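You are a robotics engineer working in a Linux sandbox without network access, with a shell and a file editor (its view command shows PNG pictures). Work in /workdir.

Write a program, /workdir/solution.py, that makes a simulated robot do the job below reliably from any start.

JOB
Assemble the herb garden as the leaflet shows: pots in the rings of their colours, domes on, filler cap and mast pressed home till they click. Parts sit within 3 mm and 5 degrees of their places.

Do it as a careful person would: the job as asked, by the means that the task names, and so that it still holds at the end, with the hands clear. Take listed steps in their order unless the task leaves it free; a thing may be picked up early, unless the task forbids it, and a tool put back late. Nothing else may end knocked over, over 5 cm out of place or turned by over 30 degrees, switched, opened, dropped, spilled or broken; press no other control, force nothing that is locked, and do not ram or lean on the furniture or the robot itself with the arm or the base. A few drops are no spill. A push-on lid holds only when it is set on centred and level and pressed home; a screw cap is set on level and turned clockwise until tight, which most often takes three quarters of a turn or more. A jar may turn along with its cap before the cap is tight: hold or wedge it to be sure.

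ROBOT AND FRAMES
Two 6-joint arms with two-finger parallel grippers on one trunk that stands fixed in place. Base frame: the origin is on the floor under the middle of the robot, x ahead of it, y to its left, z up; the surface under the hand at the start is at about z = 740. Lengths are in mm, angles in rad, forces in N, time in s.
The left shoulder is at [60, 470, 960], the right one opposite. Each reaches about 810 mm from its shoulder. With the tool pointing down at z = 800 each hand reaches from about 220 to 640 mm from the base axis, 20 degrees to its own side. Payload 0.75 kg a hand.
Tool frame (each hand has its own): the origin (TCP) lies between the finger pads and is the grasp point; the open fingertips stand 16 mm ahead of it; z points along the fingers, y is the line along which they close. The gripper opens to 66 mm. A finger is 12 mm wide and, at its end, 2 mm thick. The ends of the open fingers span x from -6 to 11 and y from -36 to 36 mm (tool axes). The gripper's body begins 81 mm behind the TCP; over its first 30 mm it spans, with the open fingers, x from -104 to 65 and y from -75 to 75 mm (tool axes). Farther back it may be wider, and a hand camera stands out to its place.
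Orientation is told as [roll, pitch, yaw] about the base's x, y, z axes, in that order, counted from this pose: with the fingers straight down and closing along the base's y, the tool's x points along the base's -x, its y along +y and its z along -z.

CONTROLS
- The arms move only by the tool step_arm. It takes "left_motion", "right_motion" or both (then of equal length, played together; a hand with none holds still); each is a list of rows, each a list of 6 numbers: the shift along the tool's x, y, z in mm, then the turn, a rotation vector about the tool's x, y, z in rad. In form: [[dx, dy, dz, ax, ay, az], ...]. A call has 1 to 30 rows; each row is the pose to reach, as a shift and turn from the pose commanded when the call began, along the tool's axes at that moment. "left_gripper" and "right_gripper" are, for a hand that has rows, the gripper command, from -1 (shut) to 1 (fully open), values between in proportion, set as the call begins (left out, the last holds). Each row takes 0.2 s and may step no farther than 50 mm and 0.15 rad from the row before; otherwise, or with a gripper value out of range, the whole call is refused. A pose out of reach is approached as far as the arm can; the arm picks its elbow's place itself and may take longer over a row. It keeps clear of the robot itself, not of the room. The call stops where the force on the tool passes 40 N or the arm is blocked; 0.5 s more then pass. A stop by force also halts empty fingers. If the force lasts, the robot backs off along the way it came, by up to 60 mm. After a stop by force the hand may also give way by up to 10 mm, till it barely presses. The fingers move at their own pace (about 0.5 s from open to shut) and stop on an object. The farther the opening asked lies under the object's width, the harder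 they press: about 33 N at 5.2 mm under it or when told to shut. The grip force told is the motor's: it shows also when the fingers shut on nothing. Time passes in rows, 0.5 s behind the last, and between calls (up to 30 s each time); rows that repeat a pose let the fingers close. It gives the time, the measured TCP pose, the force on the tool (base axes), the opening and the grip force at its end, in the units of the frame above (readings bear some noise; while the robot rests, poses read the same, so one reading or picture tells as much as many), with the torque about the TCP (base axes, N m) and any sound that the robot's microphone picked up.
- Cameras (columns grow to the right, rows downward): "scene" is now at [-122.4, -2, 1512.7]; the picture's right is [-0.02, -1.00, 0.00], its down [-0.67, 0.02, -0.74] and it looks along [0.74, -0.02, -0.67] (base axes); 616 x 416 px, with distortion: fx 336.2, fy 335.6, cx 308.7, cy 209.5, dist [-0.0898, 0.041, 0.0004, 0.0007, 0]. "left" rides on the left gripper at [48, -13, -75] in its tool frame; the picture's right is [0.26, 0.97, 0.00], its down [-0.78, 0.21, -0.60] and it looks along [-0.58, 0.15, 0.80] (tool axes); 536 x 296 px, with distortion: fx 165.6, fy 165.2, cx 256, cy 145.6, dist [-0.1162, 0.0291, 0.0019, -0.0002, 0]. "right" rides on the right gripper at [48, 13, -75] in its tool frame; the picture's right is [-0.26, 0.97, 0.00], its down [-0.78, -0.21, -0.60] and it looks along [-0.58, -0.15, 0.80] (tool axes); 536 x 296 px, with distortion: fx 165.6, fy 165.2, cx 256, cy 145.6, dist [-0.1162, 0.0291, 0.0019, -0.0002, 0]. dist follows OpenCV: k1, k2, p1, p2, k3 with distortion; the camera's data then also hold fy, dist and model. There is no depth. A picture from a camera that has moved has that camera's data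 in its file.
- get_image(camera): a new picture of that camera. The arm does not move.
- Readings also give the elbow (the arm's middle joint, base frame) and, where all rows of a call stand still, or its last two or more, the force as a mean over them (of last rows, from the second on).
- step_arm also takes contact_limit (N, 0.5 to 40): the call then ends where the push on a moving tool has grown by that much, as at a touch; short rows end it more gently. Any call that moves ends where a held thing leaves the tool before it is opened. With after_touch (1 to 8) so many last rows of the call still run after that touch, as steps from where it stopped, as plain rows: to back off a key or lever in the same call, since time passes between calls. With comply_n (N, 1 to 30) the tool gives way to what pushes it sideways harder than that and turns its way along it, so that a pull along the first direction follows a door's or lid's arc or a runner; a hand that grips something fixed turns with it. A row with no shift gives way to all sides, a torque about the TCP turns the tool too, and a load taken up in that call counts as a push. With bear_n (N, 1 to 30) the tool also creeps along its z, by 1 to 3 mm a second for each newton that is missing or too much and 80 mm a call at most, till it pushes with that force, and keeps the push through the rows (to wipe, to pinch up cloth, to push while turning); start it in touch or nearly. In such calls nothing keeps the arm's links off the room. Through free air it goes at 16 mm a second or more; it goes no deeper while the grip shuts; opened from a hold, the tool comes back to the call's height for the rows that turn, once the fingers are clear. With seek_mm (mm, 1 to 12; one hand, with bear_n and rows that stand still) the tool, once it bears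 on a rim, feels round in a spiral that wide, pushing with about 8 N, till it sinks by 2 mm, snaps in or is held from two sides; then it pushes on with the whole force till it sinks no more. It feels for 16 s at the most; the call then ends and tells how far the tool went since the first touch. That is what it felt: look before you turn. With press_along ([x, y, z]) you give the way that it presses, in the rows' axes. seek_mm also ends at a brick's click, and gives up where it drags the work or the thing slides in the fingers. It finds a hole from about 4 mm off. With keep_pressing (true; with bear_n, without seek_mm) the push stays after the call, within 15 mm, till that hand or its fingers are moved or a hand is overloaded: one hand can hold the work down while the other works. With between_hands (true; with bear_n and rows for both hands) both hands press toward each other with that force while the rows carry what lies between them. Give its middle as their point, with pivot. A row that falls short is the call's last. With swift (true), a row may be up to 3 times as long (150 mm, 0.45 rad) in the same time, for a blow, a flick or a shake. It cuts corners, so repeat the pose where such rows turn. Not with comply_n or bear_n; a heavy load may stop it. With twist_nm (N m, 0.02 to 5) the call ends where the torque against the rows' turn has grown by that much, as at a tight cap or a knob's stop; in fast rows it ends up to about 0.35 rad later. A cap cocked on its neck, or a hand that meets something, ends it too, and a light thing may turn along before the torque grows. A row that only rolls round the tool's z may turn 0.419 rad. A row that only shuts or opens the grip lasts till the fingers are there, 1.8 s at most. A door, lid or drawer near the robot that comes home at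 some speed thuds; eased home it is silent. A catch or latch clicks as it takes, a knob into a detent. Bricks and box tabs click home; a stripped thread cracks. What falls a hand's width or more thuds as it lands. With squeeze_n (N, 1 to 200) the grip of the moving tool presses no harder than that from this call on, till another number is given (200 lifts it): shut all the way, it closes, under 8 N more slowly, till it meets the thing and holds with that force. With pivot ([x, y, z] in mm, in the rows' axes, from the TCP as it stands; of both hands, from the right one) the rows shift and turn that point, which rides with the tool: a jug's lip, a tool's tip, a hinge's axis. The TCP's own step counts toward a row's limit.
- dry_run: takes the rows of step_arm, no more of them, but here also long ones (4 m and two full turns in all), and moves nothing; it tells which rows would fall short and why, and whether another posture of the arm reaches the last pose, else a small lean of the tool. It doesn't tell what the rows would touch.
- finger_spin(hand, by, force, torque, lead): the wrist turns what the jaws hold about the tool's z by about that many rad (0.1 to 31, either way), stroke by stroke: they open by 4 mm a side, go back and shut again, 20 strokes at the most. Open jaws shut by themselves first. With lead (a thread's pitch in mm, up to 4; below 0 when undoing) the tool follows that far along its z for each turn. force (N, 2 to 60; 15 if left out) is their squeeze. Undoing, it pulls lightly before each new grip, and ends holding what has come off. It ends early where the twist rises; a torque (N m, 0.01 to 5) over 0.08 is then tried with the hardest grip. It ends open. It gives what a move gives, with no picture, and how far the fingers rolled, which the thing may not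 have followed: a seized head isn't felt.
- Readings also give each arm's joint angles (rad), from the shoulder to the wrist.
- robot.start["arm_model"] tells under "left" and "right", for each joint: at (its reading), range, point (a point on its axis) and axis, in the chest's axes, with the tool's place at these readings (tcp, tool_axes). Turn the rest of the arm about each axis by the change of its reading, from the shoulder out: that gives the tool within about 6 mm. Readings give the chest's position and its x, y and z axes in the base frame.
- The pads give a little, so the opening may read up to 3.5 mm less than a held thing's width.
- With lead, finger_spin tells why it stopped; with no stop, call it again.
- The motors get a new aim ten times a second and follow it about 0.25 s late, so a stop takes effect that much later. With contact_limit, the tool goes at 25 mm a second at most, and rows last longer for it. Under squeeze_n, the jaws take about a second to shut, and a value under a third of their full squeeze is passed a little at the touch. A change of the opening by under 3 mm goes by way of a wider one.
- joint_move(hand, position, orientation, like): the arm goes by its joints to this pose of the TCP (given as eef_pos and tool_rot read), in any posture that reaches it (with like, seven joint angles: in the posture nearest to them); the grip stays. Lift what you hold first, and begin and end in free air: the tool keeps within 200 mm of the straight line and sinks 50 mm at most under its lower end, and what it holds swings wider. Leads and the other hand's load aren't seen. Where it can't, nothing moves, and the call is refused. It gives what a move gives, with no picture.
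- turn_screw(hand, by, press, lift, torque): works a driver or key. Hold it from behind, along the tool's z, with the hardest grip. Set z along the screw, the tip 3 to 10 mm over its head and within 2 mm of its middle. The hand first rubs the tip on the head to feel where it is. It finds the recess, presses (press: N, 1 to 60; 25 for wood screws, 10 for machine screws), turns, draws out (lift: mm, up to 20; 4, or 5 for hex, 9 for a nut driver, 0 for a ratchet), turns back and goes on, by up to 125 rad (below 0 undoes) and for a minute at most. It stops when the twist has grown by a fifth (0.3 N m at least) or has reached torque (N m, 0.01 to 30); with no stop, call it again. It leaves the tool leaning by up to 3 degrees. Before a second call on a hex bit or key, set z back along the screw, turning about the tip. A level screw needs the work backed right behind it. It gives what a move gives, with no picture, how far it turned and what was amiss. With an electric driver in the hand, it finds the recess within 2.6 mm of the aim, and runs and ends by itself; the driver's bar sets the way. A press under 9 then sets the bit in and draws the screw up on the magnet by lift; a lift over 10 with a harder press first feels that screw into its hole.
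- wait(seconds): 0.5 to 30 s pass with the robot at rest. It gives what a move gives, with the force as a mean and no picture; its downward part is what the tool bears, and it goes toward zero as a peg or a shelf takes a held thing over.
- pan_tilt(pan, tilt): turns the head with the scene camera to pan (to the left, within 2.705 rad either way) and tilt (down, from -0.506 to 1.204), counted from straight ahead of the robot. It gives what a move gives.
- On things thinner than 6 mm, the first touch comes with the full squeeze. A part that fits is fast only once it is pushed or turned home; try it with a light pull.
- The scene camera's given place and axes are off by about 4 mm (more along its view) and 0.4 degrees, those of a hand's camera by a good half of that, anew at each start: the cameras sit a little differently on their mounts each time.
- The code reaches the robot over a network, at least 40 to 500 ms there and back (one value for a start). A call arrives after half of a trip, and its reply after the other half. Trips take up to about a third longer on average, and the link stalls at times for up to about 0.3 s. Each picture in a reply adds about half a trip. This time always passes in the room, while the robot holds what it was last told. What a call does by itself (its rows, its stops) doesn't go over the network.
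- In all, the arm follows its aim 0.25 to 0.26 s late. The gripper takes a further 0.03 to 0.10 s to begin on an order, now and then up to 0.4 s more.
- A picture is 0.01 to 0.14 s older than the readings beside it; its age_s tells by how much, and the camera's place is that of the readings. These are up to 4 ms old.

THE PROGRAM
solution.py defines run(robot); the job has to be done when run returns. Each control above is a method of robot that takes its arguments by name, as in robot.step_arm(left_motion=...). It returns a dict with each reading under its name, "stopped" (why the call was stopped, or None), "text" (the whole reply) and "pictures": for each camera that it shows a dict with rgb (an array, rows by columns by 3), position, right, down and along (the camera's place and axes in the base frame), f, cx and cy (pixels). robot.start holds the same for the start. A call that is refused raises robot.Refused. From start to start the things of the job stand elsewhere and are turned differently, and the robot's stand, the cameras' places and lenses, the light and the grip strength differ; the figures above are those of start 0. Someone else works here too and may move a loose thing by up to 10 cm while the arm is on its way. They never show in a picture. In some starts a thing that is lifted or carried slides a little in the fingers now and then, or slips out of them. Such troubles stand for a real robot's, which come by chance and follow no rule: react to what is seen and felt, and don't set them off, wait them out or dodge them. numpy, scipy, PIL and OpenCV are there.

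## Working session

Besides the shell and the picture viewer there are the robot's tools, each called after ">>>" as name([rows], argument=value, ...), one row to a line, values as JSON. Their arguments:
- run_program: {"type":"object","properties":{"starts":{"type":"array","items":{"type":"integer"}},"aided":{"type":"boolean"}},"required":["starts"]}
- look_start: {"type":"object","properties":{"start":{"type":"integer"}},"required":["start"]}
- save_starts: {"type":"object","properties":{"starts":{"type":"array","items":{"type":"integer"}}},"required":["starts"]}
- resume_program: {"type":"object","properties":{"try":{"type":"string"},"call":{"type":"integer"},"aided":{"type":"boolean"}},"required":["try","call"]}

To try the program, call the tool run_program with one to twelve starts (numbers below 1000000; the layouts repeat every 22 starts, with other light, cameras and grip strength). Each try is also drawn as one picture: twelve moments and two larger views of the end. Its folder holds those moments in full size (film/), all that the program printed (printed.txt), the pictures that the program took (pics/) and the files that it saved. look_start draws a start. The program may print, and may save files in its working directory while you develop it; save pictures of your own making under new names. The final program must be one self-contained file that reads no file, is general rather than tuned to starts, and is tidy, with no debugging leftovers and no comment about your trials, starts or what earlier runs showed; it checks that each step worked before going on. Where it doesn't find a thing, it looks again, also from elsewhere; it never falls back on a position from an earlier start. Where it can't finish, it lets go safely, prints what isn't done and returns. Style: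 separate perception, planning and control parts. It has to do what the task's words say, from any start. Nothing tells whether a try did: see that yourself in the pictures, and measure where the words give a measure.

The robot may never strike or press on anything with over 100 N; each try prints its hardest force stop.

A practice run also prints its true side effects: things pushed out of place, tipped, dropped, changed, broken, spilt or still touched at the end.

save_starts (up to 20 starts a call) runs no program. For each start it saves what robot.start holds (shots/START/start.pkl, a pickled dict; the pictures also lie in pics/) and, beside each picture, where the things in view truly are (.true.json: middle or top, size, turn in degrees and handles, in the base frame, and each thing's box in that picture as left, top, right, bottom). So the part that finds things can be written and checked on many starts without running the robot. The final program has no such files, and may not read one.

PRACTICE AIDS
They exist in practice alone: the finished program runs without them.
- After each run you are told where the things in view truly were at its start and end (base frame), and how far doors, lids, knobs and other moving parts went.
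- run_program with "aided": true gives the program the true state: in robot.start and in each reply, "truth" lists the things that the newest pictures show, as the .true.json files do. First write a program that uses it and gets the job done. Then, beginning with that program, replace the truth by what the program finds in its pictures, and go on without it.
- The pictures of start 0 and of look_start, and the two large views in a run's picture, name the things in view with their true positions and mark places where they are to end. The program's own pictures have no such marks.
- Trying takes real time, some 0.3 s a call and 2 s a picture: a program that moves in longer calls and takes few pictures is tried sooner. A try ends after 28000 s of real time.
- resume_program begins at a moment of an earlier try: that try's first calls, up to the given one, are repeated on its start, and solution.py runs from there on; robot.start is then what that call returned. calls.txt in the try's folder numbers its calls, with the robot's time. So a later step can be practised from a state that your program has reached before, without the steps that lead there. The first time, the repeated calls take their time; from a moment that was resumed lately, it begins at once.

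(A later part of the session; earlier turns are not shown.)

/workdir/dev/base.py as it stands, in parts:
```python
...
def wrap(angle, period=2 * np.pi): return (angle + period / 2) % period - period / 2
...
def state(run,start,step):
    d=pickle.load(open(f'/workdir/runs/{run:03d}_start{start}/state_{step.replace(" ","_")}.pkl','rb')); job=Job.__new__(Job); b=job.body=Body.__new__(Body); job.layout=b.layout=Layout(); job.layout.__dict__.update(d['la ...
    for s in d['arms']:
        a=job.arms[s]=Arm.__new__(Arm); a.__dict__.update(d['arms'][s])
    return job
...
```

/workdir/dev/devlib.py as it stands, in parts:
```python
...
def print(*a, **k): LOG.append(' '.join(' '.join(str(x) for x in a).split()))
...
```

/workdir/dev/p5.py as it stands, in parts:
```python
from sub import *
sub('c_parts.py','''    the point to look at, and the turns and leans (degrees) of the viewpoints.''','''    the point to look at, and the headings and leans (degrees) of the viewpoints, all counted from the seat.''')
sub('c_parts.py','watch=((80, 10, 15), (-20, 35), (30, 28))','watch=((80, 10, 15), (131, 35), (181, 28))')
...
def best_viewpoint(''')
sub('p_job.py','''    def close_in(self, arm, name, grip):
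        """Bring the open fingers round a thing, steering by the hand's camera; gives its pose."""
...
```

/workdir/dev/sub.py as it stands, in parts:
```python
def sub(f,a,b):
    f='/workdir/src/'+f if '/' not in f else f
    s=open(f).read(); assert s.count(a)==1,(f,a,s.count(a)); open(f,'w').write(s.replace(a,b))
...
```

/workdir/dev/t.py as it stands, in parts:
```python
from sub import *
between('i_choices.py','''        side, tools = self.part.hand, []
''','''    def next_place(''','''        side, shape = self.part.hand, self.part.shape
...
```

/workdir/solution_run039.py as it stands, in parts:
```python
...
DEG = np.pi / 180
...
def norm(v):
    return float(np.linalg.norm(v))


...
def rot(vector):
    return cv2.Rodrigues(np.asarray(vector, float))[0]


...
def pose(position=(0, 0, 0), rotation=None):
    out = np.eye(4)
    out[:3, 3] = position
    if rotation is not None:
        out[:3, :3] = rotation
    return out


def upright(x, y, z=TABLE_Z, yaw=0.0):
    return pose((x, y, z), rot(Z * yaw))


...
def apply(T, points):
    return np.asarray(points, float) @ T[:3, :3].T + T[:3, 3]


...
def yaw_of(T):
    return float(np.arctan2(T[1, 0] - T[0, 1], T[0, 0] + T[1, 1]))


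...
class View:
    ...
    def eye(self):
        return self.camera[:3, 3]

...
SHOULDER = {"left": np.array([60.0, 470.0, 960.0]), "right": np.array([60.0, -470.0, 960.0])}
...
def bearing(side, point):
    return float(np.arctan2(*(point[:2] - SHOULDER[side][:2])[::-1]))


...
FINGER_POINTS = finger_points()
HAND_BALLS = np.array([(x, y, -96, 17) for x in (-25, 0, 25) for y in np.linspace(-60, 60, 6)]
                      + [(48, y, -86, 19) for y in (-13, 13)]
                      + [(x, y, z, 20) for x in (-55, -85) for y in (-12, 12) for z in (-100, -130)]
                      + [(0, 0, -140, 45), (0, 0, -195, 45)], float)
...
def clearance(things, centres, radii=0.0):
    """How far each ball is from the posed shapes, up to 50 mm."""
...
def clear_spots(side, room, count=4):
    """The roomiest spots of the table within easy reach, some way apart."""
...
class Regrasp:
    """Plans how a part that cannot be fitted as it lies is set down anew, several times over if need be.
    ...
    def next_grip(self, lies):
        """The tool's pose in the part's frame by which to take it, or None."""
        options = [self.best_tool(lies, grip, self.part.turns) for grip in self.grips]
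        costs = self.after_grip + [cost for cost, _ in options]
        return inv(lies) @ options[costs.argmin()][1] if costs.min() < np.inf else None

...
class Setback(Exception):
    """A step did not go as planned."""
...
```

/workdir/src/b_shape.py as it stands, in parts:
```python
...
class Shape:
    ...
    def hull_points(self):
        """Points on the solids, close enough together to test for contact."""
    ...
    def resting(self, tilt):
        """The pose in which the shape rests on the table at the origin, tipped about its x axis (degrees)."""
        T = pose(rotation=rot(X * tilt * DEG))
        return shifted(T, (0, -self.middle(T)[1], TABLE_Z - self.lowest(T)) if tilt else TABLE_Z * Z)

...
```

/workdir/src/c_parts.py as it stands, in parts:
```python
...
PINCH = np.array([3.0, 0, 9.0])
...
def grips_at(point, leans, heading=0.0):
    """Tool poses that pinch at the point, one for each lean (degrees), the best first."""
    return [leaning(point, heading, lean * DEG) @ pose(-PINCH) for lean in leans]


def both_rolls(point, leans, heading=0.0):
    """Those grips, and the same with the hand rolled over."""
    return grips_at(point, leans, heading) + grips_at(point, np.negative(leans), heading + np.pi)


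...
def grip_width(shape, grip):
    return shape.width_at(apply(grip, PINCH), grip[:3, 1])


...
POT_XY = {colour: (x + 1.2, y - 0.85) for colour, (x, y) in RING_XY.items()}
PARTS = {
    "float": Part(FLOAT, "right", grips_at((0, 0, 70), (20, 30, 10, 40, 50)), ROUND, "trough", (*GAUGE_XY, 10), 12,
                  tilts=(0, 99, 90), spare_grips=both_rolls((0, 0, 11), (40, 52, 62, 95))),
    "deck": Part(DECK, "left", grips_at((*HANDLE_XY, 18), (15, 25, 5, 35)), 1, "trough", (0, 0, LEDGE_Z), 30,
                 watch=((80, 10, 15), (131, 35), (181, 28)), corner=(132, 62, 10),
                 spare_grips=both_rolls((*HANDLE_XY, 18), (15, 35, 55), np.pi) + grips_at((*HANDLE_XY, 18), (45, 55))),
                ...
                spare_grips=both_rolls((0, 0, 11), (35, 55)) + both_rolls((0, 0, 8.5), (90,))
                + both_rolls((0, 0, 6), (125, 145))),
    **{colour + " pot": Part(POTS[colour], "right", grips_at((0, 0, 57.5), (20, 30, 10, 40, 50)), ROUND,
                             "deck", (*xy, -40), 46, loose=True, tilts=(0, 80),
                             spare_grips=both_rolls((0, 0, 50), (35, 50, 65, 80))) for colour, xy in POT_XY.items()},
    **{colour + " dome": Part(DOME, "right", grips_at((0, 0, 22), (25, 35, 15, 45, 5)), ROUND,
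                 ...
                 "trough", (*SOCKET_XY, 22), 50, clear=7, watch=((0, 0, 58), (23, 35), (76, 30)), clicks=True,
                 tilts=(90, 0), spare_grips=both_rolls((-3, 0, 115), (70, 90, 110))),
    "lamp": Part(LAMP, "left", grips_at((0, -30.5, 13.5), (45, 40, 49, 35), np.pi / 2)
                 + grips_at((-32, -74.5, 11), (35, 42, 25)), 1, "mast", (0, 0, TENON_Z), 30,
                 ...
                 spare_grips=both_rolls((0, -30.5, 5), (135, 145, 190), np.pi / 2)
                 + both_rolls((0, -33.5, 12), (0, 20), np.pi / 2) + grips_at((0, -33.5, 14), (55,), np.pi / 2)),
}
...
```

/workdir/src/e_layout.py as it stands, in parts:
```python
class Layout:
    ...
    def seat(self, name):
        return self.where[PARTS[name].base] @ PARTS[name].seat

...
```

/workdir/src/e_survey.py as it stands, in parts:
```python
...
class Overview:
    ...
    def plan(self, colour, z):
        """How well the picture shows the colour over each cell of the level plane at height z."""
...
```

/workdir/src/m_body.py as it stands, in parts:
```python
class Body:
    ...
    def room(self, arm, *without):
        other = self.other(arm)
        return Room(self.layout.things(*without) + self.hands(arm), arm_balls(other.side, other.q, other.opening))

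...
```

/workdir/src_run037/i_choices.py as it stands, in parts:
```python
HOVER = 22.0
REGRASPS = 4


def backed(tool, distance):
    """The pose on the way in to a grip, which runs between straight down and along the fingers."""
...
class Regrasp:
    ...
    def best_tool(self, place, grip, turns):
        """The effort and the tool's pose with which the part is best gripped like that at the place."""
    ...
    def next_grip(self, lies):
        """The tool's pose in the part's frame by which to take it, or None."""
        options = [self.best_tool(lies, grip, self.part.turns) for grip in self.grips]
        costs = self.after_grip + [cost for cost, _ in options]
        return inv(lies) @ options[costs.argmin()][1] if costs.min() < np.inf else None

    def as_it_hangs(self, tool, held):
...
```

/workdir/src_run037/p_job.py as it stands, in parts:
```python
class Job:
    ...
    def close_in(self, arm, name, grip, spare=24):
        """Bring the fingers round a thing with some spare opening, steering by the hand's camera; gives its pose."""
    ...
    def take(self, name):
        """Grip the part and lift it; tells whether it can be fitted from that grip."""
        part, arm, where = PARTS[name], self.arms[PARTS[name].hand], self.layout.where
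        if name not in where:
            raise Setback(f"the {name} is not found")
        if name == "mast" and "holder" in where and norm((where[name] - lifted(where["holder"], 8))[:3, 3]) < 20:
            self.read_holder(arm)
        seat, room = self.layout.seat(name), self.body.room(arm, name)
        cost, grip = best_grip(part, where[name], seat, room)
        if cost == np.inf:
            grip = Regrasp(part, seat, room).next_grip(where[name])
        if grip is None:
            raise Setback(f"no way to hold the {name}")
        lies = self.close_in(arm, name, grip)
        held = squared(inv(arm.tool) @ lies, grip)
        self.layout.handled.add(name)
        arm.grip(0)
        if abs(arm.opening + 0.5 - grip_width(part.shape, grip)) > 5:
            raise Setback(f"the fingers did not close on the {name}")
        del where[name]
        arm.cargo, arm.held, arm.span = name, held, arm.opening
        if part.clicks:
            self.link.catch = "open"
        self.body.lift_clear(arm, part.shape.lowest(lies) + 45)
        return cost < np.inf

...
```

View /workdir/m.png

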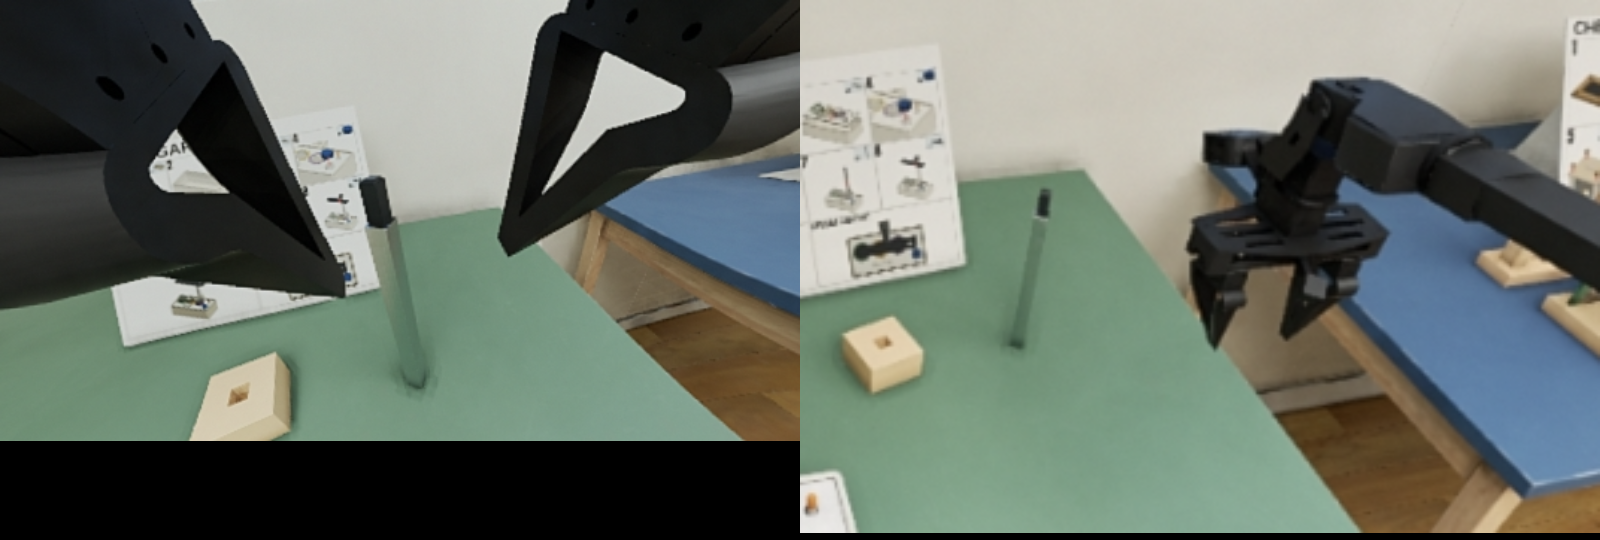

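```bash
cd /workdir/dev; awk '/== mast:/,/== pressing mast/' ../runs/038_start389/log.txt | grep -v "search \['cap'\]" | sed 's/trough [0-9.\/]* | //; s/F \[[^]]*\]//' | cut -c1-170 | head -120
```

```text
== mast: call 692, t=1138
v298 close_in mast [-0.34 -0.25 0.9 0.03 0.15 0.39] lean 45 holder 1.00/82 | mast 0.82/82 | mast 0.74/84 | mast 0.75/89 | mast 0.73/90 | mast 0.84/96
v299 holds mast opening 15.0 tilt 0.7 slip [-0.14 -0.71 -0.76] 0.3 mast 0.79/80 | mast 0.85/83 | mast 0.83/79 | mast 0.47/45 | mast 0.38/40
[729 step_arm] ['heard: thud']
DROPPED mast from [ 584.35 -179.81 985.25] [([526.0, -302.0, 748.0], 90)]
mast, attempt 1: drop
SETBACK
While backing off: the mast has slipped out of the hand
== mast1: call 736, t=1205
v301 search ['trough', 'holder', 'cap', 'mast'] missing ['cap']
v309 search ['mast'] missing []
inspected mast [ 531.26 -298.25 747.9 ] (562 -188 748) tilt 90 TRUE [([526.0, -302.0, 748.0], 90)]
v313 close_in mast [-0.96 0.79 4.66 0.82 0.29 0.41] lean 32 mast 0.80/129 | mast 0.77/99 | mast 0.80/91 | mast 0.76/87
v314 holds mast opening 15.2 tilt 86.8 slip [ 0.97 -1.75 1.67] 2.3 mast 0.85/82
v315 holds mast opening 15.1 tilt 86.5 slip [ 0.42 0.05 -0.06] 0.3 mast 0.80/77
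v316 holds mast opening 15.1 tilt 1.3 slip [ 0.25 0.18 -0.44] 0.7 mast 0.85/71
v317 off [ 6.7 -8.9 67.84] rot [-0.02 2.72 1.58]  mast 0.88/126 TRUE [ 0. -5.5 65. ] tilt 3
v318 off [ 3.99 -9.6 66.01] rot [-0.77 2.79 1.61]  mast 0.93/174 TRUE [ 0. -6.5 64. ] tilt 3
v319 holds mast opening 15.1 tilt 1.5 slip [ 1.07 0.31 -0.66] 0.2 mast 0.89/74
v320 off [ 1.73 2.72 63.07] rot [-0.37 -0.47 -0.19]  mast 0.93/172 TRUE [-1. -0.5 59. ] tilt 1
v321 off [-0.14 2.05 58.23] rot [-0.02 -0.48 -0.16]  mast 0.90/168 TRUE [-2. -1.5 55. ] tilt 1
v322 off [ 0.8 1.23 57.91] rot [-0.47 -0.38 0.1 ]  mast 0.94/173 TRUE [-2. -1.5 55. ] tilt 1
v323 off [ 1.9 -0.34 53.04] rot [-0.81 -0.13 0.38]  mast 0.91/171 TRUE [-2. -2.5 50. ] tilt 1
v324 off [ 0.77 -0.71 53.3 ] rot [-0.47 -0.09 0.19]  mast 0.93/173 TRUE [-2. -2.5 50. ] tilt 1
v325 off [ 0.25 -1.43 53.5 ] rot [-0.4 -0. 0.58]  mast 0.91/133 TRUE [-2. -2.5 50. ] tilt 1
v326 off [ 0.86 -0.09 57.58] rot [-0.23 -0.29 0.34]  mast 0.89/130 TRUE [-1. -1.5 54. ] tilt 1
v327 off [ 0.8 -0.37 57.12] rot [-0.44 -0.19 0.2 ]  mast 0.94/175 TRUE [-1. -1.5 53. ] tilt 1
v328 holds mast opening 15.2 tilt 1.2 slip [ 0.28 0.46 -1.5 ] 3.4 mast 0.91/73
v329 off [-5.53 -1.14 55.36] rot [0.67 0.43 0.13]  mast 0.88/166 TRUE [-4. 0.5 50. ] tilt 1
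INSERT mast False
v330 off [ 0.42 0.77 58.35] rot [-0.48 0.08 -0.28]  mast 0.93/173 TRUE [ 0. 1.5 54. ] tilt 2
v331 off [ 3.2 3.47 59.21] rot [-0.82 -0.31 1.6 ]  mast 0.85/122 TRUE [ 0. 1.5 54. ] tilt 2
v332 off [ 1.67 3.51 65.35] rot [ 0.18 -0.72 2.03]  mast 0.83/119 TRUE [ 0. 0.5 58. ] tilt 1
v333 off [-0.88 3.69 66.84] rot [ 0.47 -0.53 1.69]  mast 0.86/123 TRUE [-2. 0.5 58. ] tilt 1
v334 off [ 0.74 1.39 59.93] rot [-0.09 -0.27 1.38]  mast 0.89/128 TRUE [-1. -1.5 50. ] tilt 1
v335 off [ 1.71 1.45 59.12] rot [-0.61 -0.37 1.09]  mast 0.84/148 TRUE [-1. -1.5 49. ] tilt 1
v336 off [ 2.63 2.31 59.26] rot [-0.58 -0.5 -0.11]  mast 0.80/143 TRUE [ 0. -1.5 48. ] tilt 1
v337 off [ 1.96 3.73 59.75] rot [-0.78 -0.94 -0.02]  mast 0.82/148 TRUE [-1. -0.5 48. ] tilt 1
v338 off [ 1.89 4.17 60.05] rot [-0.86 -1.06 0.22]  mast 0.76/137 | mast 0.81/143 TRUE [-2. -0.5 48. ] tilt 1
v339 off [ 2.84 4.99 60.14] rot [-0.49 -0.99 0.01]  mast 0.83/148 TRUE [-1. 0.5 48. ] tilt 1
v340 off [ 2.96 4.3 60.65] rot [-0.39 -0.61 -0.65]  mast 0.88/156 TRUE [ 0. 0.5 48. ] tilt 0
v341 off [ 3.11 4.28 60.59] rot [-0.51 -0.77 -0.21]  mast 0.85/152 TRUE [ 0. -0.5 48. ] tilt 1
mast, attempt 2: the mast does not line up with its seat
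SETBACK
v342 holds mast opening 15.2 tilt 0.1 slip [ 1.33 0.37 -1.39] 2.0 mast 0.85/63
v343 holds mast opening 15.2 tilt 0.7 slip [-0.92 -0.16 0.58] 0.1 mast 0.86/69
== mast2: call 833, t=1363
v344 search ['trough', 'holder', 'cap'] missing ['cap']
v349 holds mast opening 15.2 tilt 0.7 slip [ 1.89 -0.08 1.2 ] 0.4 mast 0.91/70
v350 off [ 0.7 -2.97 70.14] rot [1.07 1.19 1.68]  mast 0.81/113 TRUE [ 0. -2.5 68. ] tilt 1
v351 off [ 0.67 -3.49 68.32] rot [0.37 1.3 1.38]  mast 0.91/173 TRUE [ 0. -2.5 66. ] tilt 1
v352 holds mast opening 15.2 tilt 0.6 slip [ 0.22 0.03 -0.15] 0.1 mast 0.91/69
v353 off [-0.1 -0.61 59.92] rot [ 0.22 0.47 -0.74]  mast 0.91/172 TRUE [-1. -1.5 56. ] tilt 0
v354 off [ 0.07 -1.28 58.34] rot [-0.04 0.38 0.66]  mast 0.79/111 | mast 0.85/122 TRUE [-2. -1.5 55. ] tilt 1
v355 off [ 0.59 -1.68 56.2 ] rot [-0.08 0.26 1.03]  mast 0.87/126 TRUE [-1. -2.5 52. ] tilt 1
v356 off [ 0.46 -0.64 58.24] rot [-0.08 -0.02 1.09]  mast 0.86/123 TRUE [-1. -2.5 53. ] tilt 1
v357 off [ 0.02 -1.58 56.99] rot [-0.23 0.12 0.85]  mast 0.88/166 TRUE [-2. -2.5 52. ] tilt 1
v358 off [-0.3 -1.5 55.71] rot [ 0.13 0.24 -0.55]  mast 0.89/166 TRUE [-2. -2.5 50. ] tilt 0
v359 off [ 1.02 0.86 53.78] rot [-0.3 0.02 -0.41]  mast 0.88/165 TRUE [-1. -0.5 48. ] tilt 1
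v360 off [ 0.98 1.65 53.55] rot [-0.77 -0.44 0.05]  mast 0.85/160 TRUE [-2. -1.5 48. ] tilt 1
v361 off [ 1.36 1.01 51.25] rot [-0.42 -0.03 -0.16]  mast 0.91/166 TRUE [-1. -0.5 46. ] tilt 1
v362 off [ 1.62 -0.29 51.42] rot [-0.39 0.33 -0.38]  mast 0.87/159 TRUE [-1. -0.5 46. ] tilt 1
v363 off [ 1.13 -0.14 53.57] rot [-0.22 0.06 -0.42]  mast 0.89/169 TRUE [-1. -1.5 48. ] tilt 1
v364 off [ 1.11 -0.22 54.44] rot [-0.24 -0.08 0.28]  mast 0.78/108 | mast 0.84/119 TRUE [-1. -1.5 49. ] tilt 1
v365 holds mast opening 15.2 tilt 0.3 slip [ 0.63 0.28 -0.88] 1.0 mast 0.92/68
v366 off [-1.76 0.59 56.31] rot [ 0.48 -0.22 1.17]  mast 0.81/115 TRUE [-1. -1.5 48. ] tilt 1
INSERT mast False
v367 off [-1.5 2.39 70.26] rot [ 0.11 -0.58 1.44]  mast 0.88/126 TRUE [-1. -0.5 63. ] tilt 1
v368 off [-2.58 1.24 71.57] rot [ 1.26 -0.52 0.33]  mast 0.79/109 | mast 0.78/107 TRUE [ 0. -1.5 64. ] tilt 1
v369 off [ 0.73 -1.29 62.77] rot [0.45 0.1 1.3 ]  mast 0.87/124 TRUE [ 1. -3.5 53. ] tilt 0
v370 off [ 1.84 -1.12 59.67] rot [-0.61 0.05 1.3 ]  mast 0.92/134 TRUE [ 1. -2.5 50. ] tilt 1
v371 off [ 1.64 0.05 59.97] rot [-0.39 -0.24 0.64]  mast 0.85/120 TRUE [ 1. -2.5 50. ] tilt 0
v372 off [ 3.09 1.38 59.38] rot [-0.45 -0.37 0.27]  mast 0.76/136 | mast 0.75/133 TRUE [ 1. -1.5 49. ] tilt 0
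v373 off [ 2.55 2.37 59.34] rot [-0.6 -0.45 -0.2 ]  mast 0.77/136 | mast 0.75/132 TRUE [ 0. -0.5 49. ] tilt 0
v374 off [ 2.39 4.58 59.24] rot [-0.81 -1. 0.21]  mast 0.79/141 | mast 0.77/136 TRUE [-1. -0.5 48. ] tilt 1
v375 off [ 2.57 5.03 59.25] rot [-0.8 -0.78 0.25]  mast 0.77/135 | mast 0.75/134 TRUE [-1. 0.5 48. ] tilt 1
v376 off [ 2.5 4.28 59.6 ] rot [-0.86 -0.55 -0.02]  mast 0.84/146 TRUE [-1. 0.5 48. ] tilt 1
v377 off [ 2.33 3.94 59.79] rot [-0.9 -0.47 -0.17]  mast 0.84/146 TRUE [-1. 0.5 48. ] tilt 1
mast, attempt 3: the mast does not line up with its seat
SETBACK
v378 holds mast opening 15.3 tilt 1.0 slip [-1.85 -0.68 1.79] 2.3 mast 0.72/50 | mast 0.84/61 | mast 0.84/61 | mast 0.56/39 | mast 0.40/35 | mast 0.90/66
v379 holds mast opening 15.3 tilt 1.9 slip [ 0.06 -0.02 0.13] 1.0 mast 0.88/69
v380 holds mast opening 15.3 tilt 2.0 slip [-0.12 -0.09 0.19] 0.2 mast 0.86/68
put down [('mast', '(637 -412 740) tilt 0')] lean 63
== mast3: call 920, t=1504
v381 search ['trough', 'holder', 'mast', 'cap'] missing ['cap']
v389 search ['mast'] missing ['mast']
inspected mast [ 637.7 -412.92 854.8 ] (638 -413 740) tilt 0 TRUE [([631.0, -416.0, 855.0], 0)]
v394 close_in mast [-0.06 2.85 -1.44 0.33 -0.12 0.29] lean 45 mast 0.82/81 | mast 0.81/105 | mast 0.87/109 | mast 0.89/108 | mast 0.82/107
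v395 holds mast opening 15.0 tilt 3.8 slip [26.17 -0.49 20.99] 4.2 mast 0.35/57 | mast 0.47/68 | mast 0.52/63 | mast 0.94/81 | mast 0.93/80 | mast 0.94/81
v396 holds mast opening 15.0 tilt 3.7 slip [-0.14 -0.04 0.09] 0.1 mast 0.90/74
v397 holds mast opening 15.0 tilt 0.8 slip [ 0.32 0.1 -0.36] 0.1 mast 0.78/59 | mast 0.77/59 | mast 0.78/60 | mast 0.28/19
v398 off [ 4.65 0.41 70.89] rot [-1.58 0.48 0.43]  mast 0.91/172 TRUE [ 5. 1.5 70. ] tilt 2
v399 off [ 7.3 1.68 72.42] rot [-1.81 0.31 0.48]  mast 0.86/172 TRUE [ 5. 1.5 71. ] tilt 2
v400 holds mast opening 15.0 tilt 0.6 slip [-0.03 -0.01 0.06] 0.0 mast 0.85/69
v401 off [ 3.94 1.16 61.23] rot [-0.5 -0.01 -0.19]  mast 0.82/170 TRUE [ 4. 0.5 59. ] tilt 1
v402 off [ 2.63 0.11 54.18] rot [-0.44 -0.02 -0.21]  mast 0.86/179 TRUE [ 2. -0.5 52. ] tilt 1
v403 off [ 1.04 0.24 56.73] rot [-0.25 -0.1 0.15]  mast 0.82/173 TRUE [ 1. -0.5 54. ] tilt 1
v404 off [ 0.56 -0.04 57.25] rot [-0.3 -0.06 0.2 ]  mast 0.83/175 TRUE [ 1. -0.5 55. ] tilt 0
v405 off [ 0.77 -0.12 57.4 ] rot [-0.31 -0.32 0.07]  mast 0.91/180 TRUE [ 1. -1.5 55. ] tilt 0
v406 holds mast opening 15.0 tilt 1.4 slip [ 0.14 -0.04 -0.21] 0.2 mast 0.84/77
v407 off [-1.43 0.1 40.54] rot [-0.17 -0.27 0.05]  mast 0.93/172 TRUE [ 0. -0.5 37. ] tilt 0
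v408 holds mast opening 15.0 tilt 1.4 slip [-0.01 0.03 -0.02] 0.1 mast 0.78/74 | mast 0.78/74 | mast 0.81/68 | mast 0.36/48
v409 off [ 0.05 0.1 19.14] rot [-0.33 -0.03 -0.28]  mast 0.80/151 | mast 0.82/158 TRUE [ 0. -0.5 15. ] tilt 0
INSERT mast True
[982 step_arm] ['heard: snap']
PRESS 19.1 12 moved [ 1.68 -1.18 -16.25]  shut
== pressing mast: call 986, t=1614
```

```bash
cd /workdir/dev; cat > z4.py <<'E'
import re,glob,sys,numpy as np
np.set_printoptions(precision=1,suppress=True,linewidth=200)
for part in ('mast','lamp','deck'):
  print(part); A=[]
  for r in sys.argv[1:]:
    for f in sorted(glob.glob('/workdir/runs/%03d_*/log.txt'%int(r))):
        t=''.join(m.group(0) for m in re.finditer(r'^== %s\d?: .*?(?=^== |\Z)'%part,open(f).read(),re.S|re.M))
        o=[(np.array(a.split(),float),np.array(b.split(),float)) for a,b in re.findall(r' off \[(.*?)\].*TRUE \[(.*?)\]',t)]
        if not o: continue
        e=np.array([a-b for a,b in o]); A.append('%s n%d f%d z%.0f..%.0f'%(f.split('start')[1][:3],len(e),t.count('False'),e[:,2].min(),e[:,2].max()))
  print(' | '.join(A))
E
python z4.py 34 35 37 38
```

```text
mast
345 n14 f0 z1..4 | 346 n9 f0 z2..2 | 347 n27 f2 z1..3 | 348 n11 f0 z1..3 | 349 n7 f0 z2..3 | 350 n11 f0 z1..2 | 351 n16 f1 z1..3 | 352 n27 f2 z1..4 | 353 n7 f0 z2..4 | 354 n7 f0 z2..3 | 355 n10 f0 z1..3 | 357 n24 f2 z0..4 | 359 n9 f0 z1..3 | 360 n8 f0 z2..4 | 361 n9 f0 z1..3 | 363 n7 f0 z1..3 | 364 n32 f2 z-3..3 | 365 n12 f0 z1..3 | 366 n13 f0 z1..2 | 367 n9 f0 z1..3 | 368 n9 f0 z1..3 | 369 n8 f0 z1..2 | 370 n24 f0 z2..11 | 371 n15 f0 z0..4 | 369 n10 f0 z1..2 | 370 n23 f1 z1..3 | 377 n24 f1 z1..4 | 378 n71 f6 z1..6 | 379 n58 f5 z1..3 | 380 n25 f2 z1..10 | 381 n28 f2 z-1..3 | 382 n16 f0 z1..2 | 383 n26 f1 z1..3 | 384 n8 f0 z2..4 | 385 n17 f1 z1..3 | 386 n18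 f1 z1..4 | 387 n35 f2 z1..3 | 388 n41 f4 z2..4 | 389 n58 f2 z1..13 | 390 n11 f0 z1..3 | 391 n16 f0 z1..7 | 394 n12 f0 z1..4 | 395 n59 f6 z1..4 | 396 n11 f0 z2..4 | 397 n9 f0 z2..4 | 398 n41 f3 z-3..2
lamp
345 n7 f0 z0..1 | 346 n11 f0 z-0..2 | 347 n15 f1 z0..8 | 348 n8 f0 z-0..1 | 349 n7 f0 z-0..2 | 350 n9 f0 z-1..2 | 351 n7 f0 z-0..1 | 352 n7 f0 z1..2 | 353 n7 f0 z-1..1 | 354 n8 f0 z1..1 | 355 n8 f0 z1..1 | 357 n7 f0 z0..1 | 359 n9 f0 z-0..1 | 360 n9 f0 z0..2 | 361 n6 f0 z1..2 | 363 n14 f1 z-0..1 | 364 n16 f0 z0..2 | 365 n12 f1 z-0..3 | 366 n11 f1 z-1..3 | 367 n7 f0 z-1..1 | 368 n7 f0 z-0..1 | 369 n12 f0 z1..2 | 371 n7 f0 z-0..2 | 370 n8 f0 z-1..2 | 377 n13 f1 z-0..2 | 378 n7 f0 z0..2 | 379 n7 f0 z-0..2 | 380 n7 f0 z0..1 | 381 n9 f0 z-0..1 | 382 n9 f0 z1..3 | 383 n10 f0 z-1..2 | 384 n7 f0 z-0..1 | 385 n7 f0 z-0..1 | 386 n11 f0 z1..2 | 387 n11 f0 z-1..1 | 388 n6 f0 z1..2 | 389 n12 f0 z-0..1 | 390 n7 f0 z-0..2 | 391 n13 f1 z0..2 | 394 n7 f0 z-0..1 | 395 n7 f0 z-0..1 | 396 n6 f0 z-0..0 | 397 n7 f0 z0..1 | 398 n12 f0 z1..2
deck
345 n5 f0 z0..1 | 346 n7 f0 z0..2 | 347 n6 f0 z0..2 | 348 n4 f0 z-0..1 | 349 n5 f0 z0..1 | 350 n5 f0 z1..1 | 351 n4 f0 z1..2 | 352 n7 f0 z0..2 | 353 n15 f1 z-0..1 | 354 n8 f0 z0..1 | 355 n5 f0 z1..2 | 357 n8 f0 z0..2 | 359 n5 f0 z1..2 | 360 n10 f1 z-1..1 | 361 n6 f0 z1..2 | 363 n5 f0 z0..1 | 364 n5 f0 z1..2 | 365 n11 f1 z-0..2 | 366 n6 f0 z-1..1 | 367 n5 f0 z-0..1 | 368 n5 f0 z0..1 | 369 n6 f0 z0..1 | 370 n6 f0 z0..2 | 371 n4 f0 z1..2 | 369 n7 f0 z0..1 | 370 n12 f1 z0..2 | 377 n8 f0 z0..2 | 378 n5 f0 z-1..2 | 379 n5 f0 z0..1 | 380 n6 f0 z-0..2 | 381 n6 f0 z0..2 | 382 n4 f0 z1..2 | 383 n5 f0 z-1..1 | 384 n5 f0 z-0..1 | 385 n5 f0 z1..2 | 386 n8 f0 z0..2 | 387 n5 f0 z0..1 | 388 n5 f0 z-0..0 | 389 n6 f0 z0..1 | 390 n5 f0 z-0..1 | 391 n5 f0 z1..2 | 392 n4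 f0 z1..2 | 393 n33 f7 z-1..3 | 394 n5 f0 z0..1 | 395 n5 f0 z1..2 | 396 n5 f0 z0..1 | 397 n4 f0 z1..1 | 398 n9 f0 z-0..1
```

```bash
cd /workdir/dev; nproc; cat > grip_mc.py <<'E'
from base import *
import time
def trial(name,tilts,n=25,starts=(370,377,378,379),show=False):
    part=PARTS[name]; rng=np.random.default_rng(1); ok={t:[] for t in tilts}; tt=0; fails=[]
    for s in starts:
        job=state(37,s,name); L=job.layout; arm=job.arms[part.hand]; room=job.body.room(arm,name); seat=L.seat(name)
        t0=time.time(); plan=Regrasp(part,seat,room); tt+=time.time()-t0
        for tilt in tilts:
            k=0
            while k<n:
                p=L.where[name][:2,3]+rng.uniform(0,0.5)*(seat-L.where[name])[:2,3]+rng.normal(size=2)*60
                T=upright(*p,0,rng.uniform(0,6.28))@part.shape.resting(tilt)
                if clearance(room.things,apply(T,part.shape.hull_points())).min()<1 or (np.abs(apply(inv(L.where['trough']),T[:3,3])[:2])<(140,70)).all(): continue
                k+=1; g=plan.next_grip(T); ok[tilt].append(g is not None)
                if g is None: fails.append((tilt,round(norm(p-SHOULDER[part.hand][:2])),round(wrap(np.arctan2(T[1,2],T[0,2])-bearing(part.hand,np.r_[p,0]))/DEG) if 20<abs(tilt)<160 else round(wrap(yaw_of(T)-bearing(part.hand,np.r_[p,0]))/DEG),round(clearance(room.things,apply(T,part.shape.hull_points())).min())))
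    print(name,{t:round(np.mean(v),2) for t,v in ok.items()},'plan %.1fs'%(tt/len(starts)),'after',plan.after_grip.round(),flush=True)
    if show: print('   (tilt,dist,dir,gap)',sorted(fails))
if __name__=='__main__':
    for name in sys.argv[1:] or ('float','cap','yellow pot','yellow dome','mast','lamp','deck'): trial(name,PARTS[name].tilts,n=15,show=True)
E
python grip_mc.py
```

```text
2
float {0: np.float64(1.0), 99: np.float64(0.73), 90: np.float64(0.78)} plan 2.4s after [ 1.  2.  4.  3.  4. 13. 12. 17. 17. 12. 20. 19. 17.]
   (tilt,dist,dir,gap) [(90, 427, 25, 12), (90, 457, 19, 19), (90, 489, -178, 18), (90, 490, -155, 19), (90, 497, 142, 2), (90, 516, 163, 1), (90, 518, 162, 11), (90, 526, 3, 16), (90, 530, -138, 3), (90, 531, -137, 13), (90, 533, 8, 4), (90, 556, 107, 9), (90, 630, -108, 2), (99, 360, -62, 13), (99, 449, -70, 4), (99, 460, 104, 8), (99, 498, -64, 5), (99, 505, 126, 9), (99, 507, 26, 6), (99, 508, -51, 13), (99, 508, 151, 10), (99, 512, -55, 7), (99, 517, -35, 5), (99, 519, -166, 11), (99, 523, -140, 4), (99, 529, -16, 10), (99, 535, 143, 17), (99, 538, 130, 5), (99, 690, 93, 5)]
cap {0: np.float64(0.97), 90: np.float64(0.88), 180: np.float64(0.7)} plan 2.1s after [ 3.  5.  3.  7.  7. 18. 16. 17. 19. 16. 17. 20. 29. 26. 50.]
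   (tilt,dist,dir,gap) [(0, 410, 73, 4), (0, 635, -150, 1), (90, 436, -150, 13), (90, 451, -41, 2), (90, 468, -168, 16), (90, 486, 67, 1), (90, 504, -170, 10), (90, 547, -31, 2), (90, 556, 123, 7), (180, 363, -43, 29), (180, 390, -36, 8), (180, 392, -36, 12), (180, 402, -40, 31), (180, 423, -34, 29), (180, 424, -28, 22), (180, 426, -28, 23), (180, 433, -34, 34), (180, 445, -32, 43), (180, 461, -31, 47), (180, 463, -26, 26), (180, 478, -23, 6), (180, 486, -30, 28), (180, 503, -15, 50), (180, 542, -24, 13), (180, 544, -22, 14), (180, 549, -28, 5), (180, 551, -21, 2)]
yellow pot {0: np.float64(1.0), 80: np.float64(0.93)} plan 1.9s after [ 4.  5.  5.  7.  8. 10. 11. 10. 13. 11. 11. 15. 14.]
   (tilt,dist,dir,gap) [(80, 607, 12, 50), (80, 612, 25, 30), (80, 629, 21, 50), (80, 662, -42, 11)]
yellow dome {0: np.float64(0.97), 180: np.float64(0.98), 90: np.float64(0.98)} plan 2.1s after [ 2.  3.  3.  5.  6. 11. 10. 15. 16. 16. 11. 17. 16. 16. 25.]
   (tilt,dist,dir,gap) [(0, 669, -90, 12), (0, 714, -150, 8), (90, 643, 144, 50), (180, 528, -42, 4)]
mast {90: np.float64(0.75), 0: np.float64(0.97)} plan 0.9s after [ 1.  1.  2.  3. 17. 16. 19. 19. 17. 18.]
   (tilt,dist,dir,gap) [(0, 730, -125, 50), (0, 810, -174, 11), (90, 606, -97, 19), (90, 619, -92, 6), (90, 619, -40, 2), (90, 628, 61, 15), (90, 638, -59, 15), (90, 646, 45, 50), (90, 652, 114, 17), (90, 655, 116, 2), (90, 660, 52, 6), (90, 677, 52, 15), (90, 677, 102, 20), (90, 679, 80, 33), (90, 687, -99, 45), (90, 689, 18, 16), (90, 702, 72, 32)]
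lamp {0: np.float64(0.58), -90: np.float64(0.62), 170: np.float64(0.42)} plan 1.8s after [ 2.  3.  3.  5.  3.  3.  3. 12. 11. 21. 10. 10. 20. 13. 15. 15. 16. 10.]
   (tilt,dist,dir,gap) [(-90, 579, -121, 38), (-90, 585, 54, 50), (-90, 607, -128, 50), (-90, 611, -76, 45), (-90, 619, 87, 50), (-90, 632, 71, 50), (-90, 661, 76, 50), (-90, 661, 97, 50), (-90, 664, -114, 50), (-90, 669, -110, 50), (-90, 676, 74, 50), (-90, 682, 72, 50), (-90, 689, 111, 50), (-90, 690, 55, 50), (-90, 699, 107, 50), (-90, 702, 53, 50), (-90, 707, -50, 50), (-90, 709, 48, 50), (-90, 710, -95, 50), (-90, 722, -119, 50), (-90, 727, -101, 50), (-90, 771, 33, 50), (-90, 801, 159, 2), (0, 571, 81, 50), (0, 580, 114, 50), (0, 584, 88, 50), (0, 595, 68, 50), (0, 599, 128, 46), (0, 602, 172, 50), (0, 623, -171, 50), (0, 624, 159, 50), (0, 625, 160, 50), (0, 626, 110, 50), (0, 629, 101, 25), (0, 642, 75, 50), (0, 651, -176, 50), (0, 659, 133, 50), (0, 661, 93, 50), (0, 663, 114, 50), (0, 671, 175, 50), (0, 684, -31, 18), (0, 687, 167, 50), (0, 692, -168, 50), (0, 693, 160, 4), (0, 703, 111, 22), (0, 720, 34, 38), (0, 730, -127, 50), (0, 773, 177, 50), (170, 603, 176, 50), (170, 604, -125, 50), (170, 604, -68, 50), (170, 608, -141, 25), (170, 609, 2, 50), (170, 612, 0, 50), (170, 616, 159, 26), (170, 619, 1, 50), (170, 622, -50, 50), (170, 626, -40, 50), (170, 630, -56, 50), (170, 630, 11, 50), (170, 632, 172, 50), (170, 633, 160, 50), (170, 638, -94, 50), (170, 640, -35, 50), (170, 642, 157, 50), (170, 643, -118, 50), (170, 657, 33, 35), (170, 658, 23, 44), (170, 660, 136, 37), (170, 665, 110, 15), (170, 670, -70, 50), (170, 684, -10, 50), (170, 691, 19, 37), (170, 692, -65, 50), (170, 692, 164, 22), (170, 699, -98, 50), (170, 705, -55, 49), (170, 706, 133, 50), (170, 713, 63, 50), (170, 718, 4, 3), (170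, 722, -159, 50), (170, 728, -49, 21), (170, 754, -119, 29)]
deck {0: np.float64(1.0)} plan 0.4s after [ 2.  3.  2.  4. 11. 12. 12.  9.  9. inf 10. 10.]
   (tilt,dist,dir,gap) []
```

```bash
cd /workdir/dev; grep -h "left the tool" ../runs/0*/log.txt ../runs/039*/printed.txt | grep attempt | sed 's/, attempt.*//' | sort | uniq -c; python - <<'E'
from sub import *
sub('c_parts.py','''tilts=(0, 99, 90), spare_grips=both_rolls((0, 0, 11), (40, 52, 62, 95))),''','''tilts=(0, 99, 90), spare_grips=both_rolls((0, 0, 11), (40, 52, 62, 95))
                  + both_rolls((0, 0, 7), (125,)) + both_rolls((0, 0, 45), (60, 95, 130))),''')
sub('c_parts.py','''+ both_rolls((0, 0, 6), (125, 145))),''','''+ both_rolls((0, 0, 6), (125, 145, 170))),''')
sub('c_parts.py','''spare_grips=both_rolls((0, 0, 50), (35, 50, 65, 80))) for colour, xy in POT_XY.items()},''','''spare_grips=both_rolls((0, 0, 50), (35, 50, 65, 80, 110, 130)))
       for colour, xy in POT_XY.items()},''')
sub('c_parts.py','''tilts=(90, 0), spare_grips=both_rolls((-3, 0, 115), (70, 90, 110))),''','''tilts=(90, 0), spare_grips=both_rolls((-3, 0, 115), (70, 90, 110))
                 + both_rolls((-3, 0, 170), (75, 90)) + both_rolls((-3, 0, 60), (90, 110, 130))),''')
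sub('c_parts.py','''+ both_rolls((0, -33.5, 12), (0, 20), np.pi / 2) + grips_at((0, -33.5, 14), (55,), np.pi / 2)),''','''+ both_rolls((0, -33.5, 12), (0, 20, -30), np.pi / 2) + grips_at((0, -33.5, 14), (55,), np.pi / 2)
                 + both_rolls((0, -74.5, 11), (-25, -45, 50)) + both_rolls((0, -74.5, 6), (145, 215))),''')
sub('i_choices.py','''        """The tool's pose in the part's frame by which to take it, or None."""
        options = [self.best_tool(lies, grip, self.part.turns) for grip in self.grips]
        costs = self.after_grip + [cost for cost, _ in options]
        return inv(lies) @ options[costs.argmin()][1] if costs.min() < np.inf else None
''','''        """The tool's poses in the part's frame before and after the fingers close on it, or None.

        Where no grip is in reach, the fingers come a little askew, and the part turns as they close.
        """
        for skews in SKEWS:
            options = [(*self.best_tool(lies, grip @ skew, self.part.turns), after, skew)
                       for grip, after in zip(self.grips, self.after_grip) for skew in skews]
            cost, tool, after, skew = min(options, key=lambda option: option[0] + option[2])
            if cost + after < np.inf:
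                return inv(lies) @ tool, inv(lies) @ tool @ inv(skew)
        return None
''')
sub('i_choices.py','''REGRASPS = 4
''','''REGRASPS = 4
SKEWS = [[np.eye(4)]] + [[pose(PINCH - abs(a) * size / 6 * Z, rot(size * DEG * np.array([a, 0, b]))) @ pose(-PINCH)
                          for a in (-0.8, 0, 0.8) for b in (-1, 0, 1) if a or b] for size in (14, 28)]
''')
sub('p_job.py','''        if cost == np.inf:
            grip = Regrasp(part, seat, room).next_grip(where[name])
        if grip is None:
            raise Setback(f"no way to hold the {name}")
        lies = self.close_in(arm, name, grip)
''','''        plan = (grip, grip) if cost < np.inf else Regrasp(part, seat, room).next_grip(where[name])
        if plan is None:
            raise Setback(f"no way to hold the {name}")
        approach, grip = plan
        lies = self.close_in(arm, name, approach)
''')
E
(timeout 560 python grip_mc.py float "yellow pot" mast > a.txt &  timeout 560 python grip_mc.py cap "yellow dome" lamp > b.txt; wait); cat a.txt b.txt
```

```text
      1 cap
      2 deck
      1 float
      1 green pot
      5 lamp
      2 mast
      1 purple pot
      1 yellow pot
float {0: np.float64(1.0), 99: np.float64(0.98), 90: np.float64(1.0)} plan 3.5s after [ 1.  2.  4.  3.  4. 13. 12. 17. 17. 12. 20. 19. 17. 26. 27.  7. 17. 24. 11. 18. 27.]
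   (tilt,dist,dir,gap) [(99, 690, 93, 5)]
yellow pot {0: np.float64(1.0), 80: np.float64(1.0)} plan 2.1s after [ 4.  5.  5.  7.  8. 10. 11. 10. 13. 15. 17. 11. 11. 15. 14. 14. 14.]
   (tilt,dist,dir,gap) []
mast {90: np.float64(0.97), 0: np.float64(0.98)} plan 1.6s after [ 1.  1.  2.  3. 17. 16. 19. 19. 17. 18. 17. 16. 19. 17. 16. 19. 20. 17. 18. 19.]
   (tilt,dist,dir,gap) [(0, 810, -174, 11), (90, 687, -99, 45), (90, 702, 72, 32)]
cap {0: np.float64(1.0), 90: np.float64(0.98), 180: np.float64(0.85)} plan 2.3s after [ 3.  5.  3.  7.  7. 18. 16. 17. 19. 16. 17. 20. 29. 46. 26. 50. 48.]
   (tilt,dist,dir,gap) [(90, 451, -41, 2), (180, 392, -36, 12), (180, 423, -34, 29), (180, 424, -28, 22), (180, 426, -28, 23), (180, 433, -34, 34), (180, 445, -32, 43), (180, 461, -31, 47), (180, 463, -26, 26), (180, 503, -15, 50)]
yellow dome {0: np.float64(1.0), 180: np.float64(1.0), 90: np.float64(1.0)} plan 2.1s after [ 2.  3.  3.  5.  6. 11. 10. 15. 16. 16. 11. 17. 16. 16. 25.]
   (tilt,dist,dir,gap) []
lamp {0: np.float64(0.95), -90: np.float64(0.87), 170: np.float64(0.78)} plan 2.7s after [ 2.  3.  3.  5.  3.  3.  3. 12. 11. 21. 10. 10. 20. 13. 15. 14. 15. 16. 17. 10. 15. 16. 17. 17. 17. inf inf inf inf inf]
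   (tilt,dist,dir,gap) [(-90, 579, -121, 38), (-90, 585, 54, 50), (-90, 699, 107, 50), (-90, 710, -95, 50), (-90, 722, -119, 50), (-90, 727, -101, 50), (-90, 771, 33, 50), (-90, 801, 159, 2), (0, 703, 111, 22), (0, 720, 34, 38), (0, 773, 177, 50), (170, 638, -94, 50), (170, 660, 136, 37), (170, 670, -70, 50), (170, 684, -10, 50), (170, 691, 19, 37), (170, 692, -65, 50), (170, 692, 164, 22), (170, 699, -98, 50), (170, 705, -55, 49), (170, 718, 4, 3), (170, 722, -159, 50), (170, 728, -49, 21), (170, 754, -119, 29)]
```

```bash
cd /workdir/dev; cat > z3.py <<'E'
from base import *
for name,part in PARTS.items():
    if name.startswith(('green','purple')): continue
    out=[]
    for g in part.grips+part.spare_grips:
        w=grip_width(part.shape,g); f=FINGER_POINTS+Y*(w+12)/2; B=np.vstack([np.c_[np.vstack([f,f*(1,-1,1)]),np.zeros(2*len(f))],HAND_BALLS])
        out.append('%.0f/%.0f/%.0f'%(w,clearance([(part.shape,np.eye(4))],apply(g,B[:-len(HAND_BALLS),:3])).min(),clearance([(part.shape,np.eye(4))],apply(g,HAND_BALLS[:,:3]),HAND_BALLS[:,3]).min()))
    print(name,' '.join(out))
name='cap'; part=PARTS[name]
for s in (370,377,378,379):
    job=state(37,s,name); L=job.layout; arm=job.arms[part.hand]; room=job.body.room(arm,name); plan=Regrasp(part,L.seat(name),room); print(s,plan.after_grip.round(),[p[:2].round() for p in clear_spots('right',room)])
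E
python z3.py
```

```text
float 10/6/50 10/6/50 10/6/50 10/6/50 10/6/50 30/6/26 30/6/27 30/6/38 30/7/50 30/6/12 30/6/25 30/6/40 30/7/50 30/7/50 30/6/50 10/6/48 10/7/50 10/4/32 10/6/37 10/7/50 10/2/32
deck 12/4/49 12/3/36 12/5/50 12/3/42 12/4/49 12/3/33 12/3/3 12/4/50 12/3/19 12/3/-22 12/3/28 12/3/11
cap 36/6/50 36/6/50 36/6/50 36/6/50 36/6/50 36/6/50 36/6/50 36/6/50 36/6/50 36/6/50 36/6/50 36/7/50 36/6/49 36/6/50 36/6/50 36/6/50 36/6/50
yellow pot 54/6/50 54/6/41 54/6/50 54/6/49 54/6/50 54/6/46 54/6/45 56/7/45 54/6/50 54/6/39 56/6/27 54/6/45 54/6/40 56/7/43 54/7/41 54/6/46 56/6/31
yellow dome 46/6/48 46/6/50 46/6/42 46/6/48 46/6/50 46/6/44 46/6/45 46/6/50 48/7/48 48/6/45 46/6/40 46/6/45 46/6/50 48/6/45 48/6/48
mast 16/6/32 16/6/23 16/6/35 16/6/39 16/6/47 16/6/50 16/6/50 16/6/50 16/6/50 16/6/47 16/6/50 16/6/50 16/6/50 16/6/50 16/6/50 16/6/50 16/6/20 16/6/50 16/6/47 16/6/34
lamp 22/5/17 22/6/24 22/3/19 22/6/32 38/6/29 38/6/18 38/6/44 22/2/34 24/4/32 22/4/50 22/3/17 24/6/29 22/3/50 22/3/50 22/6/49 22/3/35 22/5/50 22/6/50 22/3/23 22/1/24 58/-5/38 58/-6/10 58/-6/4 59/-6/44 59/-6/13 59/-6/2 58/-7/14 58/-6/28 59/-6/28 59/-7/14
370 [ 3.  5.  3.  7.  7. 18. 17. 17. 20. 18. 17. 29. inf inf 28. inf inf] [array([ 497., -171.]), array([ 265., -212.]), array([ 566., -313.]), array([ 375., -372.])]
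377 [ 3.  5.  3.  7.  7. 19. 17. 17. 19. 17. 17. 28. 33. 50. 26. 54. 52.] [array([ 539., -143.]), array([ 530., -375.]), array([ 265., -212.]), array([ 383., -404.])]
378 [ 3.  5.  3.  7.  7. 18. 20. 17. 23. 20. 22. 30. 35. 53. 30. 57. 54.] [array([ 497., -171.]), array([ 290., -233.]), array([ 471., -343.]), array([ 579., -365.])]
379 [ 3.  5.  3.  7.  7. 18. 16. 17. 19. 16. 17. 20. 29. 46. 26. 50. 48.] [array([ 471., -343.]), array([504., -96.]), array([ 388., -437.]), array([ 456., -199.])]
```

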